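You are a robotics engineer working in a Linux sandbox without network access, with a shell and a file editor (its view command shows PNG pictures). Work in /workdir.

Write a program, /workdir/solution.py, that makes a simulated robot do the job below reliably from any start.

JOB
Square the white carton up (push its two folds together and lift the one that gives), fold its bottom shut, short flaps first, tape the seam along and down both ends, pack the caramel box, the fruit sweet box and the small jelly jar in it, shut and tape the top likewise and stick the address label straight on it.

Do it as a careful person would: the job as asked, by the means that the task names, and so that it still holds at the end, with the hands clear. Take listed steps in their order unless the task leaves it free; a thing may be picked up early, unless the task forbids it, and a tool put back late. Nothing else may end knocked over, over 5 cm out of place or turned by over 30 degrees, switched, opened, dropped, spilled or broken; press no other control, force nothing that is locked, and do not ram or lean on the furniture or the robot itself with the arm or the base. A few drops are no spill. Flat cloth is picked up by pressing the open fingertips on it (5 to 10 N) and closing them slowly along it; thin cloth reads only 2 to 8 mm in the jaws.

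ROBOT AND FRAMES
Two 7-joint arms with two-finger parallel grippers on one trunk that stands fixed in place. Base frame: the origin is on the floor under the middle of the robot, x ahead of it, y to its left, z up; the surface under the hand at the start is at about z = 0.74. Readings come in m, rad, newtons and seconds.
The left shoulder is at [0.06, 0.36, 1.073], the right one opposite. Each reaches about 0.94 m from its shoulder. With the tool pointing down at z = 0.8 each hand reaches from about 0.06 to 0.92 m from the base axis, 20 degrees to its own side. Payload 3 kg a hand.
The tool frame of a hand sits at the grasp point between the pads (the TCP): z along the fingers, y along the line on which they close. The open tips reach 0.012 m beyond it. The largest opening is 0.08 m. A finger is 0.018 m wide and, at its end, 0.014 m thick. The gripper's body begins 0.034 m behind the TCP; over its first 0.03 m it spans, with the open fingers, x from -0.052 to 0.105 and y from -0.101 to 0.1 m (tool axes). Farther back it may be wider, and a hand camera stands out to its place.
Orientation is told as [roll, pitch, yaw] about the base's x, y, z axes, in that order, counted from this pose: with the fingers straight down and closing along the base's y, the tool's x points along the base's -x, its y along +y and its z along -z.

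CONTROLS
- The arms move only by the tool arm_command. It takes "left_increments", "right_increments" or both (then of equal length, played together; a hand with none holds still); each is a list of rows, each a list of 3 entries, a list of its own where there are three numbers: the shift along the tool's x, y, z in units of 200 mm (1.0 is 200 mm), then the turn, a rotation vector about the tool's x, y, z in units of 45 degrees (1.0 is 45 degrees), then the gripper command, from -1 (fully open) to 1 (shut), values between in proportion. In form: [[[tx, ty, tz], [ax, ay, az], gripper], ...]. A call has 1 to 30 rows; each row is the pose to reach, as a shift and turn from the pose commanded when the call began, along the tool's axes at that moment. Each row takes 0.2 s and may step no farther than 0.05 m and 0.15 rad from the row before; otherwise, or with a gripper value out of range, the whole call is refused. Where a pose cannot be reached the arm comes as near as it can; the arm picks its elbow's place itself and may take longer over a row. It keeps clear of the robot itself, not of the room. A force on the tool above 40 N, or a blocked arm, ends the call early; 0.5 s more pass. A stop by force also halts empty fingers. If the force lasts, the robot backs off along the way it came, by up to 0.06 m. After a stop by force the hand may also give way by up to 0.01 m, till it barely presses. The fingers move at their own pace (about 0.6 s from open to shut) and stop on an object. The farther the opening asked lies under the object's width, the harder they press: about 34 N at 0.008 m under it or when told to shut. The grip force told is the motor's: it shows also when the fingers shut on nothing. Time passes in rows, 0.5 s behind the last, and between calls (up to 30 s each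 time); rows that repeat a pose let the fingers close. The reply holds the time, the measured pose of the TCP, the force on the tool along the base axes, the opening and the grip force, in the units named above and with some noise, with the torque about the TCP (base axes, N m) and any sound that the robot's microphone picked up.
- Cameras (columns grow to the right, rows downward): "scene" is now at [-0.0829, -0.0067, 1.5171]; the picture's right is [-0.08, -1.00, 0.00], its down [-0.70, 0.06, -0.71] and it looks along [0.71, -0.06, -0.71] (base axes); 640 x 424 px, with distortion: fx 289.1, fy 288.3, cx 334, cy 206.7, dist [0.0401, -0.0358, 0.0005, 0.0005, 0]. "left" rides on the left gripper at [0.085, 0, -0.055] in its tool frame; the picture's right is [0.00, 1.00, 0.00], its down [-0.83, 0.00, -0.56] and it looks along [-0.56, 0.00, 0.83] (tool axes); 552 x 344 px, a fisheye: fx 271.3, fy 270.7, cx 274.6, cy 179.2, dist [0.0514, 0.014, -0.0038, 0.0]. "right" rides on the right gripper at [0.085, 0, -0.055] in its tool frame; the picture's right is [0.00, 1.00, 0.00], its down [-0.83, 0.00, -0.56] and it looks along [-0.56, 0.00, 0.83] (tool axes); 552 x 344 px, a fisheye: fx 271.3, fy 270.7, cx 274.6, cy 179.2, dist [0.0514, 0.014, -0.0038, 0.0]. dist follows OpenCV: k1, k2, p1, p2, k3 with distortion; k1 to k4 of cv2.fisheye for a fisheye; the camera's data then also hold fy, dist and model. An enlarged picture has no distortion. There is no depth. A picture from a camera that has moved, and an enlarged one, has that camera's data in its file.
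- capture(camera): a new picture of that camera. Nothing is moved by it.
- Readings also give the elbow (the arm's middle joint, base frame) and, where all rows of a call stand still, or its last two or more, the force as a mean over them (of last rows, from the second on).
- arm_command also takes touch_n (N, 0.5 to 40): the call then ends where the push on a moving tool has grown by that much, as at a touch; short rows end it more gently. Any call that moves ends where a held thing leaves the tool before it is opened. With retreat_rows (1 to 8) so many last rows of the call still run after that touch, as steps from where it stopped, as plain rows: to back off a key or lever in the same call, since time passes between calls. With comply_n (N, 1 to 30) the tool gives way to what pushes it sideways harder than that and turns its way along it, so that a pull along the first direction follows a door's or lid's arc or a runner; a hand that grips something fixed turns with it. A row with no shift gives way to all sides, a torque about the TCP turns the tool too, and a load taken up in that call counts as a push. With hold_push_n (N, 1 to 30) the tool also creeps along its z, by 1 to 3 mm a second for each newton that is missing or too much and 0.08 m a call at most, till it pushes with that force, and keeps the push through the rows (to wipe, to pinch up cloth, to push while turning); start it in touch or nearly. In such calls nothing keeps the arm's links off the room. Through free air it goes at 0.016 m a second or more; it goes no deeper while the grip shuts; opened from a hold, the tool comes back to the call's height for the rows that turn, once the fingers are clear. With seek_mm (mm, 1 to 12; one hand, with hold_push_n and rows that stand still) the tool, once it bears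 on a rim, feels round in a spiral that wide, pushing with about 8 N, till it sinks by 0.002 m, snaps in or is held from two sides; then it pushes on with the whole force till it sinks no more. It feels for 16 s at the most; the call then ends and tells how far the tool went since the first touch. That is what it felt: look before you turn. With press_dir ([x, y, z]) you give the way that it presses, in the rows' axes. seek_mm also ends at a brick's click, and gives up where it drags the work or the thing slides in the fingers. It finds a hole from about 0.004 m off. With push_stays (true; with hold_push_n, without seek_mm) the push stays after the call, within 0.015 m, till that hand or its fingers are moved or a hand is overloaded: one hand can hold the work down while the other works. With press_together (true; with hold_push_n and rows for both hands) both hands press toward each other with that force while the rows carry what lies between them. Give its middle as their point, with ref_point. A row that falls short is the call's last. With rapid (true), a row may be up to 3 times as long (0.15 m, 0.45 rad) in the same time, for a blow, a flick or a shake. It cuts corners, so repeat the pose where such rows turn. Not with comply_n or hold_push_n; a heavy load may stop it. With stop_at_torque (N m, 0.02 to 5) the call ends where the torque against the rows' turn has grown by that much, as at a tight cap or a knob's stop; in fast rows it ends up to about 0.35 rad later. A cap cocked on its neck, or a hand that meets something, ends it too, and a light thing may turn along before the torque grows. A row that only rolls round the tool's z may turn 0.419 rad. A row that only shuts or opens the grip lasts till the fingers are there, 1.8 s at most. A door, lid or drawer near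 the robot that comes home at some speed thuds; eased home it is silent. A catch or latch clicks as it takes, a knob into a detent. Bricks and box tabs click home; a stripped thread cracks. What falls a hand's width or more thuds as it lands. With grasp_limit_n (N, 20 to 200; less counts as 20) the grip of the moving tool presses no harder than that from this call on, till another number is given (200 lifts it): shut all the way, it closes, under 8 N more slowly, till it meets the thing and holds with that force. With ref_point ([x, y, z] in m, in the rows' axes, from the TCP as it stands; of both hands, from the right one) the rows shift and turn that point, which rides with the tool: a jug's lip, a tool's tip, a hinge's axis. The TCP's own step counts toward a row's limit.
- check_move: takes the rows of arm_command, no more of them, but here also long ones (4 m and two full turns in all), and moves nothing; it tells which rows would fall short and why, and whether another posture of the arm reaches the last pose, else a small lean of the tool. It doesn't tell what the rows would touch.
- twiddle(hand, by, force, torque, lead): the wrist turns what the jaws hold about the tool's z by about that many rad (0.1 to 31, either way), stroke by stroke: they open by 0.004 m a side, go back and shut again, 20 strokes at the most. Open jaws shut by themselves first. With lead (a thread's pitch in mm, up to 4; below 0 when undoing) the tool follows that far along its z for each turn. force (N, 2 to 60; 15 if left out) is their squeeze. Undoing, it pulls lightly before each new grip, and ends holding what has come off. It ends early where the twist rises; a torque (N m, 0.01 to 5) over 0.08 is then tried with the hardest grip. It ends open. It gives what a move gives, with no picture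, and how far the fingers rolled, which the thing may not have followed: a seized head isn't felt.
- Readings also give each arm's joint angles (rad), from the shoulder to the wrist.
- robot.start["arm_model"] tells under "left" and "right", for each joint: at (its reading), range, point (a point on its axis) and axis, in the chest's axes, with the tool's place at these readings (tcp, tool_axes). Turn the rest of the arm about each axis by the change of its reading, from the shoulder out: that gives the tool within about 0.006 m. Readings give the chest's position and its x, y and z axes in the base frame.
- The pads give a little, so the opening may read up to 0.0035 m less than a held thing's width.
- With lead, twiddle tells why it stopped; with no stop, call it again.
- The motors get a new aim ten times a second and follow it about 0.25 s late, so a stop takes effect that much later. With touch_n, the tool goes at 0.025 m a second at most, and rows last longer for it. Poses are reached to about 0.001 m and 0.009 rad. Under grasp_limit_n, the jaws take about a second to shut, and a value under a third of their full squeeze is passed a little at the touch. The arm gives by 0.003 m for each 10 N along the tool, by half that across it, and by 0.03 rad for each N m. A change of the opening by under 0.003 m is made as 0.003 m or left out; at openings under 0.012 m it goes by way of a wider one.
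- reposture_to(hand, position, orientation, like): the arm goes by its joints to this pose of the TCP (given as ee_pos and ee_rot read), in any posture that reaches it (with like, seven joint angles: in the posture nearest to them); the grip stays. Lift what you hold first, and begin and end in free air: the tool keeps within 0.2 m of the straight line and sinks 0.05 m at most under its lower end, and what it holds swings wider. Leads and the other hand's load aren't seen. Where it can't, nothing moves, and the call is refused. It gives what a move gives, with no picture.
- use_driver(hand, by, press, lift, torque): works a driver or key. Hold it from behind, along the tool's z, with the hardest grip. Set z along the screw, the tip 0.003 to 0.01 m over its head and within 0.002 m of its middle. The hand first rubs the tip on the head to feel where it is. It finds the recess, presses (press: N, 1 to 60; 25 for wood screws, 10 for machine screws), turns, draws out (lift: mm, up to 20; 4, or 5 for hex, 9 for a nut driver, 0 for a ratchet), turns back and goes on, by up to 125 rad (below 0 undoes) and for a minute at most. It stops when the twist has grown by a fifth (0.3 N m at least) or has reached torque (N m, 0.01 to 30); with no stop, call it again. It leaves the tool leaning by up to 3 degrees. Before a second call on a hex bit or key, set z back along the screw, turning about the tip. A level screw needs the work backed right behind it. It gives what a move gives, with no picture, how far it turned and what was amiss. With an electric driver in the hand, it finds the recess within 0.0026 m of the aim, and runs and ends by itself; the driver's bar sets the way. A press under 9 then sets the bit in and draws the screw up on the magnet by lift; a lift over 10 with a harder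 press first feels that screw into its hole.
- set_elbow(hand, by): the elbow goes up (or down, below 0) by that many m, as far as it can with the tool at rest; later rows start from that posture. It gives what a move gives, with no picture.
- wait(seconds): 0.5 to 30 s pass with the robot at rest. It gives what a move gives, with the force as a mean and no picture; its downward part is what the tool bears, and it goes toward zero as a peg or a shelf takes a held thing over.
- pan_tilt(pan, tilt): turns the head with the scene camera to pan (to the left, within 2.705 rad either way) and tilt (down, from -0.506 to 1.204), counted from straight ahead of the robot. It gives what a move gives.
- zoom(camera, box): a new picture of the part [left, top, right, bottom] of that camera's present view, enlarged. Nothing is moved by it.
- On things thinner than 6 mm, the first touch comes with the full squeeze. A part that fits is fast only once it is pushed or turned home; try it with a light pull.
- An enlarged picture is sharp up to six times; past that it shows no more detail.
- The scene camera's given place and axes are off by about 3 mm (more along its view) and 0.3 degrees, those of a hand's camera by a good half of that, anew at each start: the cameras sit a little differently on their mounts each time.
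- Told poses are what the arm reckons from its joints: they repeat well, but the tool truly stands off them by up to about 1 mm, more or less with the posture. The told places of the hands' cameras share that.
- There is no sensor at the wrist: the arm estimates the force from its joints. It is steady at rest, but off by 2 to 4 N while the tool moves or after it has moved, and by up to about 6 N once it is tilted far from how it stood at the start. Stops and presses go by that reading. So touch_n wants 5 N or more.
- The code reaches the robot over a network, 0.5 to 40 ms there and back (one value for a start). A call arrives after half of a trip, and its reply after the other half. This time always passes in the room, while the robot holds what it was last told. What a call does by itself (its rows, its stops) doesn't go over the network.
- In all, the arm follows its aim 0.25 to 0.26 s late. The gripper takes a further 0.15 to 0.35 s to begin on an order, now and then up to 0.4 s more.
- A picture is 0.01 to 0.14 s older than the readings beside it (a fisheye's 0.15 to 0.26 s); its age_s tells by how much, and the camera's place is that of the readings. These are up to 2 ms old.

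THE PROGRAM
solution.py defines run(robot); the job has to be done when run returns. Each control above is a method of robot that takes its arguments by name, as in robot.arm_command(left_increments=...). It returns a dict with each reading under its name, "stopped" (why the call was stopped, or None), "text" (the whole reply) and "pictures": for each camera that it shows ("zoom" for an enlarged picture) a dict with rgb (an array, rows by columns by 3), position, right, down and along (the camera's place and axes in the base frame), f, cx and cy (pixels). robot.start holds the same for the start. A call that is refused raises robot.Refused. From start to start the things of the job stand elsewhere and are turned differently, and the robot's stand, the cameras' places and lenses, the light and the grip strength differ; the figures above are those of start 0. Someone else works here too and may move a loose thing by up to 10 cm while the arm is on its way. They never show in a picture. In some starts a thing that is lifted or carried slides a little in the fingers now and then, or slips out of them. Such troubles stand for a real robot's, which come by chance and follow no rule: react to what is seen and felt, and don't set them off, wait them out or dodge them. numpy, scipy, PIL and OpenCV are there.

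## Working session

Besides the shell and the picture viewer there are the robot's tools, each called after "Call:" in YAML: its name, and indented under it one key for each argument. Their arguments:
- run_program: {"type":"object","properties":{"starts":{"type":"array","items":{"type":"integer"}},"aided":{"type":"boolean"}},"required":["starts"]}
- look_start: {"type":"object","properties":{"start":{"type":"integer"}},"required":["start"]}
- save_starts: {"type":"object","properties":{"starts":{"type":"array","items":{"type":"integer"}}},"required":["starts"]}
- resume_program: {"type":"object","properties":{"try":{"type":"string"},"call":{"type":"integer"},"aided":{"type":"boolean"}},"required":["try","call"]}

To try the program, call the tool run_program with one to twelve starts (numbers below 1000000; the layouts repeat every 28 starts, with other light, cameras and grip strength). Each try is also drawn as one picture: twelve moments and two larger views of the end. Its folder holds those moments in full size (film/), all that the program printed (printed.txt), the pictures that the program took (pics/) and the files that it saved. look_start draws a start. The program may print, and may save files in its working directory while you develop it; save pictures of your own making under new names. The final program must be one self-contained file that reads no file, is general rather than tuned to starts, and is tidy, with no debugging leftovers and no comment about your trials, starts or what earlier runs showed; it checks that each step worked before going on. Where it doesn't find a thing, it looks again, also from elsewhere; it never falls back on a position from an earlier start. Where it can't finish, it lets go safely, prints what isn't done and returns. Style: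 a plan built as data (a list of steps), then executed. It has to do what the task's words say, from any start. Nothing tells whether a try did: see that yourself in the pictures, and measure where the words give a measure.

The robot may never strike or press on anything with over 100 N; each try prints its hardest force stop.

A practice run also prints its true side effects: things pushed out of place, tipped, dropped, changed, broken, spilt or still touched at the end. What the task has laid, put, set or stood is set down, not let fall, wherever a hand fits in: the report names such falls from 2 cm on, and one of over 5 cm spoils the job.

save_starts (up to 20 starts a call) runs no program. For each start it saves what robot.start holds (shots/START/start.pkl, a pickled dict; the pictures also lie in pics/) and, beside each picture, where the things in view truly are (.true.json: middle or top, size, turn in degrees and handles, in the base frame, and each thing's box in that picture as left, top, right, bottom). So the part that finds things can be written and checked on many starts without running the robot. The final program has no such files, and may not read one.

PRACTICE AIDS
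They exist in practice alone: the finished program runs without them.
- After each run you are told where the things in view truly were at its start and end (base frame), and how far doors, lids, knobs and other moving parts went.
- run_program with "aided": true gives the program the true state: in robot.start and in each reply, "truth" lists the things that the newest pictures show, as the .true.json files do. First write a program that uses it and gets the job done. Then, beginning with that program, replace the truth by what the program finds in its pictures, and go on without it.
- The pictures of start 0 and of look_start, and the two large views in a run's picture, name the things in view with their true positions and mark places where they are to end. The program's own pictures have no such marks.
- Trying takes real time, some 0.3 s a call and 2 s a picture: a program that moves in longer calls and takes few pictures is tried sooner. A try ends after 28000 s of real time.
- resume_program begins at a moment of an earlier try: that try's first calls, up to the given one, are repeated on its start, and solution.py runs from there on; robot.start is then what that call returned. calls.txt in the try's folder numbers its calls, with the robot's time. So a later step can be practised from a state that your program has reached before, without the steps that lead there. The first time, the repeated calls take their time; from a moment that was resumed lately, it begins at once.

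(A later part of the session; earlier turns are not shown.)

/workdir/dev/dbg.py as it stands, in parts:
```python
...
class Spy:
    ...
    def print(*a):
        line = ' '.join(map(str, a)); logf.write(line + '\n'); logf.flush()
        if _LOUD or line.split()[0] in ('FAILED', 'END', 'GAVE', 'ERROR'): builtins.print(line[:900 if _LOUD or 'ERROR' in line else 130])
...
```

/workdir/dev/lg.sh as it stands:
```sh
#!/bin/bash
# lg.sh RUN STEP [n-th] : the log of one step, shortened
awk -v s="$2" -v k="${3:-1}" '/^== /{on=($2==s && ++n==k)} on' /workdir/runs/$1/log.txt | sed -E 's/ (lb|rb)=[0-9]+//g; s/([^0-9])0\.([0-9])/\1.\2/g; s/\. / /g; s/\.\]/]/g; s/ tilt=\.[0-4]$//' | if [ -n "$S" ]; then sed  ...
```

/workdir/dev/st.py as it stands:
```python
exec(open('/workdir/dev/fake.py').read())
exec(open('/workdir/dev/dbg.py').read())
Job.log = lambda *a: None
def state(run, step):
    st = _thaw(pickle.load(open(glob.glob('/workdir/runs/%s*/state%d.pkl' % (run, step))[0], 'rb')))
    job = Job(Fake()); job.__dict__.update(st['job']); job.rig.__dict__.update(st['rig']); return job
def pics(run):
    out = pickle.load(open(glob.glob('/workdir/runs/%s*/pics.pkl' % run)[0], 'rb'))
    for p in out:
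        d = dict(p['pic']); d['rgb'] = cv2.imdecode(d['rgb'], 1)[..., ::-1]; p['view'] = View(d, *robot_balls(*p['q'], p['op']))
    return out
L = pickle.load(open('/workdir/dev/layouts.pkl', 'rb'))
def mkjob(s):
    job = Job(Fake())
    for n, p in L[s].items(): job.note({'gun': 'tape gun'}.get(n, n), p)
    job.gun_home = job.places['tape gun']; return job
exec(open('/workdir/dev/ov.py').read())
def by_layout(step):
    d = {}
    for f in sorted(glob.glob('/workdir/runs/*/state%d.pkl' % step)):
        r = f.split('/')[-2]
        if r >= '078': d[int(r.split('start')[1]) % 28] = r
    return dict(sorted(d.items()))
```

Call:
run_program:
  starts: [83,84,85,86,87,88,89,90,91,92,93,94]
  aided: true

```text
start 83: the program ran to its end; ended at 1090 s after 496 calls; force stops 0; side effects: none; picture: runs/092_start83/film.png
truly, at the start (base frame, m): white carton middle [0.688, 0.115, 0.742], turned -84.0 degrees; caramel box middle [0.682, 0.344, 0.757], turned 35.0 degrees; white carton inside top [0.641, 0.11, 0.828], turned -84.0 degrees; fruit sweet box middle [0.816, 0.421, 0.755], turned -140.0 degrees; small jelly jar middle [0.811, 0.294, 0.769], turned 107.0 degrees; address label middle [0.633, -0.445, 0.815], turned -75.0 degrees; white carton back wall middle [0.706, -0.053, 0.752], turned to 178.0 degrees (shut 90.0, open 0.0); white carton back bottom flap middle [0.611, -0.064, 0.752], turned to 0.0 degrees (shut 90.0, open 0.0); red tape gun middle [0.749, -0.25, 0.769], turned -11.0 degrees; white carton back top flap middle [0.802, -0.043, 0.752], turned to 0.0 degrees (shut 90.0, open 0.0); white carton front bottom flap middle [0.592, 0.105, 0.742], turned to 0.0 degrees (shut 90.0, open 0.0); white carton left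 wall middle [0.684, 0.15, 0.749], turned to 2.0 degrees (shut 90.0, open 0.0); white carton front top flap middle [0.783, 0.126, 0.742], turned to 0.0 degrees (shut 90.0, open 0.0); white carton left bottom flap middle [0.592, 0.14, 0.749], turned to 0.0 degrees (shut 90.0, open 0.0); white carton left top flap middle [0.776, 0.161, 0.749], turned to 0.0 degrees (shut 90.0, open 0.0); label feeder middle [0.658, -0.438, 0.777], turned -75.0 degrees
truly, at the end (base frame, m): white carton middle [0.722, 0.126, 0.795], turned -54.0 degrees; white carton inside top [0.651, 0.075, 0.748], turned -54.0 degrees; address label middle [0.689, 0.1, 0.85], turned 35.0 degrees
truly, parts that move: white carton back wall turns from 90 (shut) to 0 (open) degrees: 178 at the start, 45 to 178 on the way, 91.3 at the end; white carton back bottom flap turns from 90 (shut) to 0 (open) degrees: 0 at the start, -2.8 to 90.5 on the way, 90 at the end; white carton back top flap turns from 90 (shut) to 0 (open) degrees: 0 at the start, 0 to 90.5 on the way, 90.4 at the end; white carton front bottom flap turns from 90 (shut) to 0 (open) degrees: 0 at the start, 0 to 90.5 on the way, 90 at the end; white carton left wall turns from 90 (shut) to 0 (open) degrees: 2 at the start, 2 to 135 on the way, 88.7 at the end; white carton front top flap turns from 90 (shut) to 0 (open) degrees: 0 at the start, 0 to 90.5 on the way, 90.5 at the end; white carton left bottom flap turns from 90 (shut) to 0 (open) degrees: 0 at the start, 0 to 157.4 on the way, 89.7 at the end; white carton left top flap turns from 90 (shut) to 0 (open) degrees: 0 at the start, 0 to 156.8 on the way, 95.9 at the end
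END #496 real 1637

start 84: the program ran to its end; ended at 1243 s after 612 calls; force stops 0; side effects: none; picture: runs/092_start84/film.png
truly, at the start (base frame, m): white carton middle [0.647, 0.03, 0.742], turned -77.0 degrees; caramel box middle [0.574, 0.294, 0.757], turned -132.0 degrees; white carton inside top [0.601, 0.019, 0.828], turned -77.0 degrees; fruit sweet box middle [0.681, 0.316, 0.755], turned -108.0 degrees; small jelly jar middle [0.833, 0.338, 0.769], turned -159.0 degrees; address label middle [0.706, -0.485, 0.815], turned -97.0 degrees; white carton back bottom flap middle [0.59, -0.157, 0.752], turned to 0.0 degrees (shut 90.0, open 0.0); white carton right bottom flap middle [0.602, -0.191, 0.745], turned to -0.0 degrees (shut 90.0, open 0.0); white carton back wall middle [0.684, -0.136, 0.752], turned to 178.0 degrees (shut 90.0, open 0.0); red tape gun middle [0.697, -0.328, 0.769], turned 4.0 degrees; white carton back top flap middle [0.778, -0.115, 0.752], turned to 0.0 degrees (shut 90.0, open 0.0); white carton left wall middle [0.639, 0.064, 0.749], turned to 2.0 degrees (shut 90.0, open 0.0); white carton left bottom flap middle [0.549, 0.044, 0.749], turned to 0.0 degrees (shut 90.0, open 0.0); white carton front bottom flap middle [0.553, 0.009, 0.742], turned to 0.0 degrees (shut 90.0, open 0.0); white carton left top flap middle [0.729, 0.084, 0.749], turned to 0.0 degrees (shut 90.0, open 0.0); label feeder middle [0.732, -0.488, 0.777], turned -97.0 degrees
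truly, at the end (base frame, m): white carton middle [0.667, 0.101, 0.795], turned -59.0 degrees; address label middle [0.706, -0.485, 0.815], turned -97.0 degrees
truly, parts that move: white carton back bottom flap turns from 90 (shut) to 0 (open) degrees: 0 at the start, -2.7 to 90.4 on the way, 90 at the end; white carton right bottom flap turns from 90 (shut) to 0 (open) degrees: -0 at the start, -0 to 154.8 on the way, 89.7 at the end; white carton back wall turns from 90 (shut) to 0 (open) degrees: 178 at the start, 45 to 178 on the way, 91.8 at the end; white carton back top flap turns from 90 (shut) to 0 (open) degrees: 0 at the start, 0 to 90.5 on the way, 90.4 at the end; white carton left wall turns from 90 (shut) to 0 (open) degrees: 2 at the start, 2 to 135 on the way, 88.2 at the end; white carton left bottom flap turns from 90 (shut) to 0 (open) degrees: 0 at the start, 0 to 156.1 on the way, 89.7 at the end; white carton front bottom flap turns from 90 (shut) to 0 (open) degrees: 0 at the start, 0 to 90.5 on the way, 90 at the end; white carton left top flap turns from 90 (shut) to 0 (open) degrees: 0 at the start, 0 to 156.3 on the way, 95.5 at the end
FAILED 19 #350 the carton has moved ['close_in', 'confirm']
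FAILED 27 #493 the tape gun is not to be seen ['slide_gun', 'slide', 'reach_for']
FAILED 27 #551 the tape gun does not stay where it is ['slide_gun', 'slide', 'reach_for']
FAILED 27 #608 the tape gun does not stay where it is ['slide_gun', 'slide', 'reach_for']
GAVE UP
END #612 real 1762

start 85: the program ran to its end; ended at 567 s after 289 calls; force stops 6, the hardest at 48 N; side effects: none; picture: runs/092_start85/film.png
truly, at the start (base frame, m): white carton middle [0.642, 0.184, 0.742], turned -78.0 degrees; caramel box middle [0.806, 0.354, 0.757], turned -178.0 degrees; white carton inside top [0.596, 0.174, 0.828], turned -78.0 degrees; fruit sweet box middle [0.692, 0.449, 0.755], turned 82.0 degrees; small jelly jar middle [0.497, 0.469, 0.769], turned 136.0 degrees; address label middle [0.671, -0.326, 0.815], turned -78.0 degrees; white carton left bottom flap middle [0.544, 0.199, 0.749], turned to 0.0 degrees (shut 90.0, open 0.0); white carton back bottom flap middle [0.584, -0.002, 0.752], turned to 0.0 degrees (shut 90.0, open 0.0); white carton left wall middle [0.635, 0.218, 0.749], turned to 2.0 degrees (shut 90.0, open 0.0); white carton front bottom flap middle [0.548, 0.164, 0.742], turned to 0.0 degrees (shut 90.0, open 0.0); white carton back wall middle [0.678, 0.018, 0.752], turned to 178.0 degrees (shut 90.0, open 0.0); white carton left top flap middle [0.725, 0.238, 0.749], turned to 0.0 degrees (shut 90.0, open 0.0); white carton front top flap middle [0.736, 0.204, 0.742], turned to 0.0 degrees (shut 90.0, open 0.0)
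truly, at the end (base frame, m): white carton middle [0.517, -0.004, 0.879], turned -58.0 degrees; caramel box middle [0.392, 0.699, 0.757], turned -168.0 degrees; white carton inside top [0.591, 0.042, 0.926], turned -58.0 degrees; fruit sweet box middle [0.458, 0.613, 0.755], turned -167.0 degrees; small jelly jar middle [0.697, 0.768, 0.769], turned -178.0 degrees; address label middle [0.671, -0.326, 0.815], turned -78.0 degrees
truly, parts that move: white carton left bottom flap turns from 90 (shut) to 0 (open) degrees: 0 at the start, 0 to 155.9 on the way, 95.3 at the end; white carton back bottom flap turns from 90 (shut) to 0 (open) degrees: 0 at the start, -2.8 to 86.1 on the way, 42.7 at the end; white carton left wall turns from 90 (shut) to 0 (open) degrees: 2 at the start, 2 to 135 on the way, 89.3 at the end; white carton front bottom flap turns from 90 (shut) to 0 (open) degrees: 0 at the start, 0 to 87.2 on the way, 43.4 at the end; white carton back wall turns from 90 (shut) to 0 (open) degrees: 178 at the start, 45 to 178 on the way, 90.7 at the end; white carton left top flap turns from 90 (shut) to 0 (open) degrees: 0 at the start, 0 to 0 on the way, 0 at the end; white carton front top flap turns from 90 (shut) to 0 (open) degrees: 0 at the start, 0 to 0.9 on the way, 0.5 at the end; white carton back top flap turns from 90 (shut) to 0 (open) degrees: 0 at the start, 0 to 0.6 on the way, 0.5 at the end
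FAILED 10 #236 the tape gun cannot be gripped ['take']
FAILED 10 #261 the tape gun cannot be gripped ['take']
FAILED 10 #286 the tape gun cannot be gripped ['take']
GAVE UP
END #289 real 821

start 86: the program ran to its end; ended at 1322 s after 617 calls; force stops 0; side effects: none; picture: runs/092_start86/film.png
truly, at the start (base frame, m): caramel box middle [0.496, 0.497, 0.757], turned 99.0 degrees; white carton inside top [0.61, 0.231, 0.828], turned -85.0 degrees; fruit sweet box middle [0.597, 0.531, 0.755], turned -155.0 degrees; small jelly jar middle [0.59, 0.412, 0.769], turned -170.0 degrees; address label middle [0.622, -0.275, 0.815], turned -85.0 degrees; white carton back bottom flap middle [0.576, 0.057, 0.752], turned to 0.0 degrees (shut 90.0, open 0.0); white carton back wall middle [0.672, 0.066, 0.752], turned to 178.0 degrees (shut 90.0, open 0.0); white carton back top flap middle [0.768, 0.074, 0.752], turned to 0.0 degrees (shut 90.0, open 0.0); red tape gun middle [0.724, -0.135, 0.769], turned 5.0 degrees; white carton left bottom flap middle [0.562, 0.262, 0.749], turned to 0.0 degrees (shut 90.0, open 0.0); white carton front bottom flap middle [0.561, 0.227, 0.742], turned to 0.0 degrees (shut 90.0, open 0.0); white carton left wall middle [0.654, 0.27, 0.749], turned to 2.0 degrees (shut 90.0, open 0.0); white carton front top flap middle [0.753, 0.244, 0.742], turned to 0.0 degrees (shut 90.0, open 0.0); label feeder middle [0.648, -0.273, 0.777], turned -85.0 degrees; white carton left top flap middle [0.746, 0.278, 0.749], turned to 0.0 degrees (shut 90.0, open 0.0)
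truly, at the end (base frame, m): white carton middle [0.646, 0.236, 0.795], turned -57.0 degrees; white carton inside top [0.573, 0.189, 0.748], turned -57.0 degrees; small jelly jar middle [0.537, 0.149, 0.774], turned 73.0 degrees; address label middle [0.606, 0.208, 0.85], turned -147.0 degrees
truly, parts that move: white carton back bottom flap turns from 90 (shut) to 0 (open) degrees: 0 at the start, -2.8 to 90.6 on the way, 90 at the end; white carton back wall turns from 90 (shut) to 0 (open) degrees: 178 at the start, 45 to 178 on the way, 89.5 at the end; white carton back top flap turns from 90 (shut) to 0 (open) degrees: 0 at the start, 0 to 90.6 on the way, 90.5 at the end; white carton left bottom flap turns from 90 (shut) to 0 (open) degrees: 0 at the start, 0 to 158.5 on the way, 89.7 at the end; white carton front bottom flap turns from 90 (shut) to 0 (open) degrees: 0 at the start, 0 to 90.7 on the way, 90 at the end; white carton left wall turns from 90 (shut) to 0 (open) degrees: 2 at the start, 2 to 135 on the way, 90.5 at the end; white carton front top flap turns from 90 (shut) to 0 (open) degrees: 0 at the start, -0.1 to 90.6 on the way, 90.6 at the end; white carton left top flap turns from 90 (shut) to 0 (open) degrees: 0 at the start, 0 to 153.7 on the way, 94.6 at the end
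END #615 real 1924

start 87: the program ran to its end; ended at 1297 s after 595 calls; force stops 1, the hardest at 40 N; side effects: none; picture: runs/092_start87/film.png
truly, at the start (base frame, m): white carton middle [0.6, 0.179, 0.742], turned -81.0 degrees; caramel box middle [0.472, 0.465, 0.757], turned 175.0 degrees; white carton inside top [0.554, 0.172, 0.828], turned -81.0 degrees; fruit sweet box middle [0.702, 0.372, 0.755], turned -1.0 degrees; small jelly jar middle [0.694, 0.499, 0.769], turned 16.0 degrees; address label middle [0.601, -0.332, 0.815], turned -81.0 degrees; white carton back bottom flap middle [0.532, -0.004, 0.752], turned to 0.0 degrees (shut 90.0, open 0.0); white carton left bottom flap middle [0.503, 0.199, 0.749], turned to 0.0 degrees (shut 90.0, open 0.0); white carton left wall middle [0.595, 0.214, 0.749], turned to 2.0 degrees (shut 90.0, open 0.0); white carton back wall middle [0.627, 0.011, 0.752], turned to 178.0 degrees (shut 90.0, open 0.0); white carton front bottom flap middle [0.505, 0.164, 0.742], turned to 0.0 degrees (shut 90.0, open 0.0); white carton left top flap middle [0.686, 0.228, 0.749], turned to 0.0 degrees (shut 90.0, open 0.0); white carton front top flap middle [0.695, 0.194, 0.742], turned to 0.0 degrees (shut 90.0, open 0.0); white carton back top flap middle [0.722, 0.027, 0.752], turned to 0.0 degrees (shut 90.0, open 0.0); red tape gun middle [0.693, -0.185, 0.769], turned 9.0 degrees
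truly, at the end (base frame, m): white carton middle [0.631, 0.198, 0.795], turned -58.0 degrees; white carton inside top [0.558, 0.152, 0.748], turned -58.0 degrees; address label middle [0.59, 0.173, 0.85], turned -148.0 degrees
truly, parts that move: white carton back bottom flap turns from 90 (shut) to 0 (open) degrees: 0 at the start, -2.9 to 90.6 on the way, 90 at the end; white carton left bottom flap turns from 90 (shut) to 0 (open) degrees: 0 at the start, 0 to 154.8 on the way, 89.7 at the end; white carton left wall turns from 90 (shut) to 0 (open) degrees: 2 at the start, 2 to 134.5 on the way, 90 at the end; white carton back wall turns from 90 (shut) to 0 (open) degrees: 178 at the start, 45.5 to 178 on the way, 90 at the end; white carton front bottom flap turns from 90 (shut) to 0 (open) degrees: 0 at the start, 0 to 90.6 on the way, 90 at the end; white carton left top flap turns from 90 (shut) to 0 (open) degrees: 0 at the start, 0 to 156.3 on the way, 95.3 at the end; white carton front top flap turns from 90 (shut) to 0 (open) degrees: 0 at the start, -0.1 to 90.6 on the way, 90.6 at the end; white carton back top flap turns from 90 (shut) to 0 (open) degrees: 0 at the start, 0 to 90.6 on the way, 90.5 at the end
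END #595 real 1903

start 88: the program ran to its end; ended at 865 s after 388 calls; force stops 0; side effects: none; picture: runs/092_start88/film.png
truly, at the start (base frame, m): white carton middle [0.697, 0.192, 0.742], turned -82.0 degrees; caramel box middle [0.926, 0.448, 0.757], turned 114.0 degrees; white carton inside top [0.65, 0.185, 0.828], turned -82.0 degrees; fruit sweet box middle [0.786, 0.596, 0.755], turned 148.0 degrees; small jelly jar middle [0.636, 0.433, 0.769], turned 143.0 degrees; address label middle [0.729, -0.337, 0.815], turned -85.0 degrees; white carton back bottom flap middle [0.624, 0.01, 0.752], turned to 0.0 degrees (shut 90.0, open 0.0); white carton back wall middle [0.72, 0.023, 0.752], turned to 178.0 degrees (shut 90.0, open 0.0); white carton left bottom flap middle [0.601, 0.214, 0.749], turned to 0.0 degrees (shut 90.0, open 0.0); white carton front bottom flap middle [0.601, 0.179, 0.742], turned to 0.0 degrees (shut 90.0, open 0.0); white carton left wall middle [0.692, 0.226, 0.749], turned to 2.0 degrees (shut 90.0, open 0.0); white carton back top flap middle [0.815, 0.036, 0.752], turned to 0.0 degrees (shut 90.0, open 0.0)
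truly, at the end (base frame, m): white carton middle [0.775, 0.155, 0.795], turned -52.0 degrees; caramel box middle [0.752, 0.103, 0.764], turned -141.0 degrees; white carton inside top [0.706, 0.102, 0.748], turned -52.0 degrees; fruit sweet box middle [0.67, 0.119, 0.762], turned 37.0 degrees; small jelly jar middle [0.675, 0.056, 0.775], turned 2.0 degrees; address label middle [0.729, -0.337, 0.815], turned -85.0 degrees
truly, parts that move: white carton back bottom flap turns from 90 (shut) to 0 (open) degrees: 0 at the start, -2.7 to 90.6 on the way, 90.3 at the end; white carton back wall turns from 90 (shut) to 0 (open) degrees: 178 at the start, 45 to 178 on the way, 90.8 at the end; white carton left bottom flap turns from 90 (shut) to 0 (open) degrees: 0 at the start, 0 to 163.3 on the way, 90.1 at the end; white carton front bottom flap turns from 90 (shut) to 0 (open) degrees: 0 at the start, 0 to 90.7 on the way, 90.3 at the end; white carton left wall turns from 90 (shut) to 0 (open) degrees: 2 at the start, 2 to 135 on the way, 89.2 at the end; white carton back top flap turns from 90 (shut) to 0 (open) degrees: 0 at the start, 0 to 1.6 on the way, 1.1 at the end; white carton left top flap turns from 90 (shut) to 0 (open) degrees: 0 at the start, 0 to 0.8 on the way, 0.8 at the end; white carton front top flap turns from 90 (shut) to 0 (open) degrees: 0 at the start, -0.5 to 0.6 on the way, 0.1 at the end
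FAILED 19 #364 the arms find no way there together ['close_in', 'approach_both']
FAILED 19 #374 the arms find no way there together ['close_in', 'approach_both']
FAILED 19 #384 the arms find no way there together ['close_in', 'approach_both']
GAVE UP
END #388 real 1340

start 89: the program ran to its end; ended at 1185 s after 538 calls; force stops 0; side effects: none; picture: runs/092_start89/film.png
truly, at the start (base frame, m): white carton middle [0.616, 0.287, 0.742], turned -60.0 degrees; caramel box middle [0.508, 0.521, 0.757], turned 114.0 degrees; white carton inside top [0.575, 0.264, 0.828], turned -60.0 degrees; fruit sweet box middle [0.628, 0.548, 0.755], turned -104.0 degrees; small jelly jar middle [0.747, 0.625, 0.769], turned 154.0 degrees; address label middle [0.729, -0.224, 0.815], turned -75.0 degrees; white carton back bottom flap middle [0.616, 0.092, 0.752], turned to 0.0 degrees (shut 90.0, open 0.0); white carton front bottom flap middle [0.532, 0.239, 0.742], turned to 0.0 degrees (shut 90.0, open 0.0); white carton left bottom flap middle [0.518, 0.272, 0.749], turned to 0.0 degrees (shut 90.0, open 0.0); white carton left wall middle [0.599, 0.317, 0.749], turned to 2.0 degrees (shut 90.0, open 0.0)
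truly, at the end (base frame, m): white carton middle [0.759, 0.212, 0.795], turned -48.0 degrees; white carton inside top [0.694, 0.154, 0.748], turned -48.0 degrees; address label middle [0.729, -0.224, 0.815], turned -75.0 degrees
truly, parts that move: white carton back bottom flap turns from 90 (shut) to 0 (open) degrees: 0 at the start, -2.8 to 90.5 on the way, 90 at the end; white carton front bottom flap turns from 90 (shut) to 0 (open) degrees: 0 at the start, 0 to 90.6 on the way, 90 at the end; white carton left bottom flap turns from 90 (shut) to 0 (open) degrees: 0 at the start, 0 to 154.1 on the way, 89.7 at the end; white carton left wall turns from 90 (shut) to 0 (open) degrees: 2 at the start, 2 to 135 on the way, 89.3 at the end; white carton left top flap turns from 90 (shut) to 0 (open) degrees: 0 at the start, 0 to 154.5 on the way, 94.8 at the end; white carton front top flap turns from 90 (shut) to 0 (open) degrees: 0 at the start, -0.2 to 90.5 on the way, 90.5 at the end; white carton back wall turns from 90 (shut) to 0 (open) degrees: 178 at the start, 45 to 178 on the way, 90.7 at the end; white carton back top flap turns from 90 (shut) to 0 (open) degrees: 0 at the start, 0 to 90.6 on the way, 90.5 at the end
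FAILED 26 #519 the right arm finds no way there ['carry_gun', 'put', 'approach']
FAILED 26 #522 the right arm finds no way there ['carry_gun', 'put', 'approach']
FAILED 26 #525 the right arm finds no way there ['carry_gun', 'put', 'approach']
GAVE UP
END #538 real 1758

start 90: the program ran to its end; ended at 1119 s after 508 calls; force stops 0; side effects: none; picture: runs/092_start90/film.png
truly, at the start (base frame, m): white carton middle [0.689, -0.012, 0.742], turned -74.0 degrees; caramel box middle [0.607, 0.225, 0.757], turned 29.0 degrees; white carton inside top [0.643, -0.025, 0.828], turned -74.0 degrees; fruit sweet box middle [0.712, 0.355, 0.755], turned 55.0 degrees; small jelly jar middle [0.826, 0.174, 0.769], turned 67.0 degrees; address label middle [0.566, -0.535, 0.815], turned -100.0 degrees; red tape gun middle [0.714, -0.362, 0.769], turned 0.0 degrees; white carton back bottom flap middle [0.642, -0.201, 0.752], turned to 0.0 degrees (shut 90.0, open 0.0); white carton back wall middle [0.735, -0.175, 0.752], turned to 178.0 degrees (shut 90.0, open 0.0); white carton left bottom flap middle [0.59, -0.003, 0.749], turned to 0.0 degrees (shut 90.0, open 0.0); label feeder middle [0.591, -0.54, 0.777], turned -100.0 degrees; white carton left wall middle [0.679, 0.022, 0.749], turned to 2.0 degrees (shut 90.0, open 0.0); white carton front bottom flap middle [0.596, -0.038, 0.742], turned to 0.0 degrees (shut 90.0, open 0.0); white carton back top flap middle [0.827, -0.149, 0.752], turned to -0.0 degrees (shut 90.0, open 0.0); white carton left top flap middle [0.768, 0.047, 0.749], turned to 0.0 degrees (shut 90.0, open 0.0)
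truly, at the end (base frame, m): white carton middle [0.65, 0.079, 0.795], turned -59.0 degrees; white carton inside top [0.576, 0.035, 0.748], turned -59.0 degrees; address label middle [0.611, 0.055, 0.85], turned -150.0 degrees
truly, parts that move: white carton back bottom flap turns from 90 (shut) to 0 (open) degrees: 0 at the start, -2.7 to 90.5 on the way, 90 at the end; white carton back wall turns from 90 (shut) to 0 (open) degrees: 178 at the start, 45 to 178 on the way, 91.8 at the end; white carton left bottom flap turns from 90 (shut) to 0 (open) degrees: 0 at the start, 0 to 153.5 on the way, 89.7 at the end; white carton left wall turns from 90 (shut) to 0 (open) degrees: 2 at the start, 2 to 135 on the way, 88.2 at the end; white carton front bottom flap turns from 90 (shut) to 0 (open) degrees: 0 at the start, 0 to 90.4 on the way, 90 at the end; white carton back top flap turns from 90 (shut) to 0 (open) degrees: -0 at the start, -0.1 to 90.5 on the way, 90.4 at the end; white carton left top flap turns from 90 (shut) to 0 (open) degrees: 0 at the start, 0 to 154.2 on the way, 94.2 at the end; white carton front top flap turns from 90 (shut) to 0 (open) degrees: 0 at the start, -0.1 to 90.4 on the way, 90.4 at the end
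END #508 real 1648

start 91: the program ran to its end; ended at 1171 s after 528 calls; force stops 1, the hardest at 40 N; side effects: none; picture: runs/092_start91/film.png
truly, at the start (base frame, m): caramel box middle [0.638, 0.298, 0.757], turned 10.0 degrees; white carton inside top [0.651, 0.128, 0.828], turned -85.0 degrees; fruit sweet box middle [0.759, 0.397, 0.755], turned 91.0 degrees; small jelly jar middle [0.619, 0.381, 0.769], turned -104.0 degrees; address label middle [0.736, -0.414, 0.815], turned -103.0 degrees; white carton back bottom flap middle [0.617, -0.046, 0.752], turned to 0.0 degrees (shut 90.0, open 0.0); white carton back wall middle [0.713, -0.037, 0.752], turned to 178.0 degrees (shut 90.0, open 0.0); white carton left bottom flap middle [0.603, 0.159, 0.749], turned to 0.0 degrees (shut 90.0, open 0.0); red tape gun middle [0.777, -0.238, 0.769], turned 10.0 degrees; white carton back top flap middle [0.809, -0.029, 0.752], turned to 0.0 degrees (shut 90.0, open 0.0); white carton front bottom flap middle [0.602, 0.124, 0.742], turned to 0.0 degrees (shut 90.0, open 0.0); white carton left wall middle [0.695, 0.167, 0.749], turned to 2.0 degrees (shut 90.0, open 0.0); label feeder middle [0.762, -0.42, 0.777], turned -103.0 degrees; white carton front top flap middle [0.794, 0.14, 0.742], turned to 0.0 degrees (shut 90.0, open 0.0); white carton left top flap middle [0.787, 0.175, 0.749], turned to 0.0 degrees (shut 90.0, open 0.0)
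truly, at the end (base frame, m): white carton middle [0.717, 0.163, 0.795], turned -53.0 degrees; white carton inside top [0.648, 0.111, 0.748], turned -53.0 degrees; address label middle [0.686, 0.128, 0.85], turned -144.0 degrees
truly, parts that move: white carton back bottom flap turns from 90 (shut) to 0 (open) degrees: 0 at the start, -2.9 to 90.5 on the way, 90 at the end; white carton back wall turns from 90 (shut) to 0 (open) degrees: 178 at the start, 45 to 178 on the way, 91.3 at the end; white carton left bottom flap turns from 90 (shut) to 0 (open) degrees: 0 at the start, 0 to 158.8 on the way, 89.7 at the end; white carton back top flap turns from 90 (shut) to 0 (open) degrees: 0 at the start, 0 to 90.5 on the way, 90.4 at the end; white carton front bottom flap turns from 90 (shut) to 0 (open) degrees: 0 at the start, 0 to 90.6 on the way, 90 at the end; white carton left wall turns from 90 (shut) to 0 (open) degrees: 2 at the start, 2 to 135 on the way, 88.7 at the end; white carton front top flap turns from 90 (shut) to 0 (open) degrees: 0 at the start, -0.3 to 90.5 on the way, 90.4 at the end; white carton left top flap turns from 90 (shut) to 0 (open) degrees: 0 at the start, 0 to 155.7 on the way, 95.2 at the end
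END #528 real 1784

start 92: the program ran to its end; ended at 449 s after 197 calls; force stops 0; side effects: none; picture: runs/092_start92/film.png
truly, at the start (base frame, m): white carton middle [0.651, 0.08, 0.742], turned -92.0 degrees; caramel box middle [0.602, 0.397, 0.757], turned 100.0 degrees; white carton inside top [0.604, 0.081, 0.828], turned -92.0 degrees; fruit sweet box middle [0.679, 0.329, 0.755], turned -95.0 degrees; small jelly jar middle [0.774, 0.359, 0.769], turned -64.0 degrees; address label middle [0.555, -0.423, 0.815], turned -92.0 degrees; white carton back bottom flap middle [0.549, -0.087, 0.752], turned to 0.0 degrees (shut 90.0, open 0.0); white carton right bottom flap middle [0.552, -0.122, 0.745], turned to -0.0 degrees (shut 90.0, open 0.0); white carton back wall middle [0.645, -0.09, 0.752], turned to 178.0 degrees (shut 90.0, open 0.0); red tape gun middle [0.672, -0.296, 0.769], turned -2.0 degrees; label feeder middle [0.581, -0.423, 0.777], turned -92.0 degrees; white carton back top flap middle [0.742, -0.093, 0.752], turned to 0.0 degrees (shut 90.0, open 0.0); white carton front bottom flap middle [0.555, 0.083, 0.742], turned to 0.0 degrees (shut 90.0, open 0.0); white carton left bottom flap middle [0.56, 0.118, 0.749], turned to 0.0 degrees (shut 90.0, open 0.0)
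truly, at the end (base frame, m): white carton middle [0.519, 0.051, 0.879], turned -54.0 degrees; caramel box middle [0.525, 0.632, 0.757], turned 179.0 degrees; white carton inside top [0.589, 0.103, 0.926], turned -54.0 degrees; fruit sweet box middle [0.573, 0.533, 0.755], turned -1.0 degrees; small jelly jar middle [0.842, 0.631, 0.769], turned -64.0 degrees; address label middle [0.555, -0.423, 0.815], turned -92.0 degrees
truly, parts that move: white carton back bottom flap turns from 90 (shut) to 0 (open) degrees: 0 at the start, -2.9 to 86.5 on the way, 42.7 at the end; white carton right bottom flap turns from 90 (shut) to 0 (open) degrees: -0 at the start, -0 to 163.1 on the way, 99.8 at the end; white carton back wall turns from 90 (shut) to 0 (open) degrees: 178 at the start, 45 to 178 on the way, 91.9 at the end; white carton back top flap turns from 90 (shut) to 0 (open) degrees: 0 at the start, 0 to 1.3 on the way, 1 at the end; white carton front bottom flap turns from 90 (shut) to 0 (open) degrees: 0 at the start, 0 to 85.6 on the way, 42.5 at the end; white carton left bottom flap turns from 90 (shut) to 0 (open) degrees: 0 at the start, 0 to 149.5 on the way, 91.2 at the end; white carton left top flap turns from 90 (shut) to 0 (open) degrees: 0 at the start, 0 to 0 on the way, 0 at the end; white carton left wall turns from 90 (shut) to 0 (open) degrees: 2 at the start, 2 to 135 on the way, 88.1 at the end
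FAILED 11 #184 the right arm was stopped on its way ['poise_gun', '<genexpr>', 'travel']
FAILED 10 #197 the right arm finds no way there ['hoist_gun', 'slide_gun', 'slide']
FAILED 10 #197 the right arm finds no way there ['hoist_gun', 'slide_gun', 'slide']
FAILED 10 #197 the right arm finds no way there ['hoist_gun', 'slide_gun', 'slide']
GAVE UP
END #197 real 884

start 93: the program ran to its end; ended at 1170 s after 556 calls; force stops 0; side effects: none; picture: runs/092_start93/film.png
truly, at the start (base frame, m): white carton middle [0.61, -0.104, 0.742], turned -101.0 degrees; caramel box middle [0.578, 0.121, 0.757], turned -165.0 degrees; white carton inside top [0.564, -0.094, 0.828], turned -101.0 degrees; fruit sweet box middle [0.75, 0.127, 0.755], turned -66.0 degrees; small jelly jar middle [0.844, 0.02, 0.769], turned -143.0 degrees; address label middle [0.464, -0.61, 0.815], turned -112.0 degrees; red tape gun middle [0.55, -0.469, 0.769], turned -10.0 degrees; white carton left bottom flap middle [0.526, -0.051, 0.749], turned to 0.0 degrees (shut 90.0, open 0.0); white carton back wall middle [0.576, -0.27, 0.752], turned to 178.0 degrees (shut 90.0, open 0.0); white carton back top flap middle [0.67, -0.289, 0.752], turned to 0.0 degrees (shut 90.0, open 0.0); white carton left wall middle [0.617, -0.069, 0.749], turned to 2.0 degrees (shut 90.0, open 0.0); white carton front bottom flap middle [0.515, -0.085, 0.742], turned to 0.0 degrees (shut 90.0, open 0.0); white carton back bottom flap middle [0.482, -0.251, 0.752], turned to 0.0 degrees (shut 90.0, open 0.0); white carton left top flap middle [0.707, -0.088, 0.749], turned to 0.0 degrees (shut 90.0, open 0.0); label feeder middle [0.488, -0.62, 0.777], turned -112.0 degrees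; white carton front top flap middle [0.704, -0.123, 0.742], turned to 0.0 degrees (shut 90.0, open 0.0)
truly, at the end (base frame, m): white carton middle [0.651, 0.07, 0.795], turned -59.0 degrees; white carton inside top [0.576, 0.025, 0.748], turned -59.0 degrees; address label middle [0.605, 0.042, 0.85], turned -150.0 degrees; label feeder middle [0.488, -0.62, 0.777], turned -112.0 degrees
truly, parts that move: white carton left bottom flap turns from 90 (shut) to 0 (open) degrees: 0 at the start, 0 to 158.3 on the way, 89.7 at the end; white carton back wall turns from 90 (shut) to 0 (open) degrees: 178 at the start, 45 to 178 on the way, 90.5 at the end; white carton back top flap turns from 90 (shut) to 0 (open) degrees: 0 at the start, -0.3 to 90.6 on the way, 90.5 at the end; white carton left wall turns from 90 (shut) to 0 (open) degrees: 2 at the start, 2 to 135 on the way, 89.5 at the end; white carton front bottom flap turns from 90 (shut) to 0 (open) degrees: 0 at the start, 0 to 90.6 on the way, 90 at the end; white carton back bottom flap turns from 90 (shut) to 0 (open) degrees: 0 at the start, -2.8 to 90.6 on the way, 90 at the end; white carton left top flap turns from 90 (shut) to 0 (open) degrees: 0 at the start, 0 to 155.3 on the way, 95.7 at the end; white carton front top flap turns from 90 (shut) to 0 (open) degrees: 0 at the start, 0 to 90.6 on the way, 90.6 at the end
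END #554 real 1762

start 94: the program ran to its end; ended at 1105 s after 514 calls; force stops 0; side effects: none; picture: runs/092_start94/film.png
truly, at the start (base frame, m): white carton middle [0.632, 0.102, 0.742], turned -79.0 degrees; caramel box middle [0.644, 0.309, 0.757], turned -171.0 degrees; white carton inside top [0.586, 0.093, 0.828], turned -79.0 degrees; fruit sweet box middle [0.771, 0.413, 0.755], turned 37.0 degrees; small jelly jar middle [0.76, 0.278, 0.769], turned 71.0 degrees; address label middle [0.651, -0.435, 0.815], turned -120.0 degrees; white carton back bottom flap middle [0.57, -0.083, 0.752], turned to 0.0 degrees (shut 90.0, open 0.0); white carton back wall middle [0.665, -0.065, 0.752], turned to 178.0 degrees (shut 90.0, open 0.0); white carton left bottom flap middle [0.535, 0.119, 0.749], turned to 0.0 degrees (shut 90.0, open 0.0); white carton front bottom flap middle [0.537, 0.084, 0.742], turned to 0.0 degrees (shut 90.0, open 0.0); white carton left wall middle [0.625, 0.136, 0.749], turned to 2.0 degrees (shut 90.0, open 0.0); white carton back top flap middle [0.759, -0.046, 0.752], turned to 0.0 degrees (shut 90.0, open 0.0); red tape gun middle [0.746, -0.284, 0.769], turned -5.0 degrees; white carton left top flap middle [0.716, 0.154, 0.749], turned to 0.0 degrees (shut 90.0, open 0.0); white carton front top flap middle [0.727, 0.12, 0.742], turned to 0.0 degrees (shut 90.0, open 0.0); label feeder middle [0.674, -0.448, 0.777], turned -120.0 degrees
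truly, at the end (base frame, m): white carton middle [0.69, 0.114, 0.795], turned -54.0 degrees; white carton inside top [0.62, 0.063, 0.748], turned -54.0 degrees; address label middle [0.656, 0.085, 0.85], turned 35.0 degrees
truly, parts that move: white carton back bottom flap turns from 90 (shut) to 0 (open) degrees: 0 at the start, -3 to 90.7 on the way, 90 at the end; white carton back wall turns from 90 (shut) to 0 (open) degrees: 178 at the start, 45 to 178 on the way, 89.7 at the end; white carton left bottom flap turns from 90 (shut) to 0 (open) degrees: 0 at the start, 0 to 148 on the way, 89.7 at the end; white carton front bottom flap turns from 90 (shut) to 0 (open) degrees: 0 at the start, 0 to 90.8 on the way, 90 at the end; white carton left wall turns from 90 (shut) to 0 (open) degrees: 2 at the start, 2 to 135 on the way, 90.3 at the end; white carton back top flap turns from 90 (shut) to 0 (open) degrees: 0 at the start, 0 to 90.8 on the way, 90.6 at the end; white carton left top flap turns from 90 (shut) to 0 (open) degrees: 0 at the start, 0 to 152.7 on the way, 96.3 at the end; white carton front top flap turns from 90 (shut) to 0 (open) degrees: 0 at the start, 0 to 90.7 on the way, 90.7 at the end
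END #514 real 1691
```

```bash
cd /workdir; export S=1; dev/lg.sh 092_start84 27 | head -24; dev/lg.sh 092_start84 23;  dev/lg.sh 092_start84 21; grep places runs/092_start84/log.txt; echo; dev/lg.sh 092_start85 10; grep "places\|gun" runs/092_start85/log.txt | head -12 | cut -c1-150
```

```text
== 27 slide the tape gun back #465 t=1033 real 1545
  find tape gun [   .658   -.386 -172.157] .13 .28 ERR -26,-9/-1.2
  find tape gun [ .697 -.341  7.754] .56 .57 ERR 13,36/-1.2
  find tape gun [   .661   -.37  -170.952] .21 .27 ERR -23,7/.0
  find tape gun [  .684  -.295 -12.934] .28 .64 ERR 0,82/-21.9
  find tape gun [ .669 -.304 -3.561] .34 .69 ERR -15,73/-12.6
  find tape gun [ .694 -.362  6.094] .32 .29 ERR 10,15/-2.9
  find tape gun [ .682 -.391 11.593] .52 .38 ERR -2,-14/2.6
FAILED 27 #493 the tape gun is not to be seen ['slide_gun', 'slide', 'reach_for']
== 23 put the tape gun down again #442 t=991 real 1496
  !SLIP #450 red tape gun [ 38 -18  17] [16 26 59] 17.0 90
  STOP #450 stopped in row 8 (right hand): the held thing left the tool; the commanded pose is now the measured one
  !SLIP #451 red tape gun [16 26 59] [20 48 46] 11.0 90
  !SLIP #452 red tape gun [20 48 46] [22 63 47] 9.0 90
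== 21 take the tape gun again #394 t=870 real 1289
  find tape gun [ .686 -.294  6.151] .90 .95 ERR 0,1/.2
#406 grasp .022 F [ 0 1 -0] [ 3 -2 -2] bt=42 ft=43 rt=96
#8 places [0.01 0.13 0. ] [ 0.6 0.05 -57. ] [-0.02 0.02] F [-1. 0. -1.] [-0. -0. -1.]

== 10 take the tape gun #210 t=468 real 715
  find tape gun [ .908 -.271 12.251] .85 .52 ERR 8,9/.3
  STOP #219 stopped in row 4 (right hand): the force on the tool passed its limit at 48 N (the readings are from after the stop); the commanded pose i
  find tape gun [ .91  -.272 15.186] .81 .54 ERR 10,8/3.2
  STOP #224 stopped in row 4 (right hand): the force on the tool passed its limit at 46 N (the readings are from after the stop); the commanded pose i
  find tape gun [ .908 -.271 12.209] .84 .57 ERR 8,9/.2
  STOP #229 stopped in row 4 (right hand): the force on the tool passed its limit at 48 N (the readings are from after the stop); the commanded pose i
  find tape gun [ .911 -.272 15.15 ] .83 .53 ERR 10,8/3.2
  STOP #234 stopped in row 4 (right hand): the force on the tool passed its limit at 46 N (the readings are from after the stop); the commanded pose i
FAILED 10 #236 the tape gun cannot be gripped ['take']
  find tape gun [ 0.743 -0.171 12.836] 0.86 0.90 
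#7 places [-0.01 0.08 0. ] [-0.03 0.08 0. ] [ 0.6 0.04 -57. ] [-0.03 0.06] [ 0.2 -0.16 0. ] F [ 1. -0. -1.] [-0. 0. 0.]
== 3 set the tape gun aside #58 t=138 real 307
  find tape gun [ 0.751 -0.173 12.072] 0.62 0.92 ERR -3,2/0.1
  !MOVED #87 red tape gun [ 0.755 -0.175  0.769] [0.718, -0.113, 0.769] 14.0 0
  find tape gun [ 0.714 -0.112 13.788] 0.58 0.91 ERR -3,1/-0.2
  find tape gun [ 0.718 -0.112 13.813] 0.87 0.95 ERR 1,1/-0.2
  !SLIP #103 red tape gun [ 36. -17.  17.] [ 24. -13.  41.] 12.0 21
== 10 take the tape gun #210 t=468 real 715
  find tape gun [ 0.908 -0.271 12.251] 0.85 0.52 ERR 8,9/0.3
  find tape gun [ 0.91  -0.272 15.186] 0.81 0.54 ERR 10,8/3.2
  find tape gun [ 0.908 -0.271 12.209] 0.84 0.57 ERR 8,9/0.2
```

```bash
cd /workdir && export S=1; dev/lg.sh 092_start85 3 | tail -8; sed -n 96,108p runs/092_start85/calls.txt | tr '\n' ';'; echo; sed -n 442,453p runs/092_start84/calls.txt | tr '\n' ';'; cat dev/ov.py; cat > /tmp/a.py <<'E'
exec(open('/workdir/dev/st.py').read())
ims=[]
for r, ns in (('092_start85', (217, 228)), ('092_start84', (466, 480)), ('092_start92', (185, 197))):
    P = [p for p in pics(r) if ns[0] <= p['n'] <= ns[1] and p['cam'] != 'scene'][:2]
    for p in P:
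        print(r, p['n'], p['cam'], {k: v for k, v in p['T']['red tape gun'].items() if k in ('centre', 'yaw', 'tilt', 'size')})
        ims.append(p['view'].rgb[..., ::-1].astype(np.uint8))
cv2.imwrite('view/m.png', np.vstack([np.hstack(ims[i:i+2]) for i in range(0, 6, 2)]))
E
python3 /tmp/a.py
```

```text
  find flat carton [  .617   .251 -76.59 ] .70 .98 ERR -7,8/.3
  find flat carton [  .616   .26  -77.031] .70 .99 ERR -7,8/.4
  find tape gun [ .751 -.173 12.072] .62 .92 ERR -3,2/.1
  !MOVED #87 red tape gun [ .755 -.175  .769] [.718, -.113, .769] 14.0 0
  find tape gun [ .714 -.112 13.788] .58 .91 ERR -3,1/-.2
  find tape gun [ .718 -.112 13.813] .87 .95 ERR 1,1/-.2
#98 grasp .0221 F [2 1 0] [-1 -1 0]
  !SLIP #103 red tape gun [ 36 -17  17] [ 24 -13  41] 12.0 21
96 206.0 s arm_command;97 209.7 s arm_command;98 211.4 s arm_command;99 214.3 s arm_command;100 216.9 s reposture_to;101 219.9 s arm_command;102 221.1 s arm_command;103 222.9 s arm_command;104 224.1 s arm_command;105 225.9 s reposture_to;106 227.8 s reposture_to;107 229.8 s reposture_to;108 232.1 s reposture_to;
442 991.4 s arm_command;443 993.3 s reposture_to;444 995.2 s reposture_to;445 996.9 s reposture_to;446 999.6 s reposture_to;447 1001.2 s reposture_to;448 1004.4 s reposture_to;449 1009.0 s reposture_to;450 1010.9 s arm_command;451 1012.6 s arm_command;452 1013.7 s arm_command;453 1014.9 s arm_command;def overlay(v, pan):
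    ac=pan.outward(v.eye); im=np.ascontiguousarray(v.rgb[...,::-1].astype(np.uint8))
    i,o=v.colours(pan.points-0.003*ac),v.colours(pan.points+0.003*ac)
    for x,y,a,k,ii,oo in zip(*v.pixels(pan.points),ac,pan.kinds,i,o):
        s=k(ii,oo)
        if norm(a)>0 and abs(x)<3000 and abs(y)<3000: cv2.circle(im,(int(x),int(y)),2,(255,0,0) if np.isnan(s) else (0,255,0) if s>0.15 else (0,0,255),-1)
    return im
def bgr(v): return np.ascontiguousarray(v.rgb[...,::-1].astype(np.uint8))
def grid(ims, cols=2, w=552, h=344):
    ims=[cv2.resize(i,(w,h),interpolation=cv2.INTER_AREA) for i in ims]; ims+=[ims[0]*0]*(-len(ims)%cols)
    cv2.imwrite('/workdir/view/m.png',np.vstack([np.hstack(ims[i:i+cols]) for i in range(0,len(ims),cols)]))
092_start85 218 right {'centre': [0.9, -0.28, 0.792], 'size': [0.307, 0.125, 0.058], 'yaw': 12.0, 'tilt': 21}
092_start85 223 right {'centre': [0.9, -0.28, 0.792], 'size': [0.307, 0.125, 0.058], 'yaw': 12.0, 'tilt': 21}
092_start84 470 right {'centre': [0.684, -0.377, 0.786], 'size': [0.307, 0.125, 0.058], 'yaw': 9.0, 'tilt': 90}
092_start84 478 right {'centre': [0.684, -0.377, 0.786], 'size': [0.307, 0.125, 0.058], 'yaw': 9.0, 'tilt': 90}
092_start92 193 left {'centre': [0.741, -0.051, 0.784], 'size': [0.307, 0.125, 0.058], 'yaw': -142.0, 'tilt': 6}
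092_start92 195 left {'centre': [0.741, -0.051, 0.784], 'size': [0.307, 0.125, 0.058], 'yaw': -142.0, 'tilt': 6}
```

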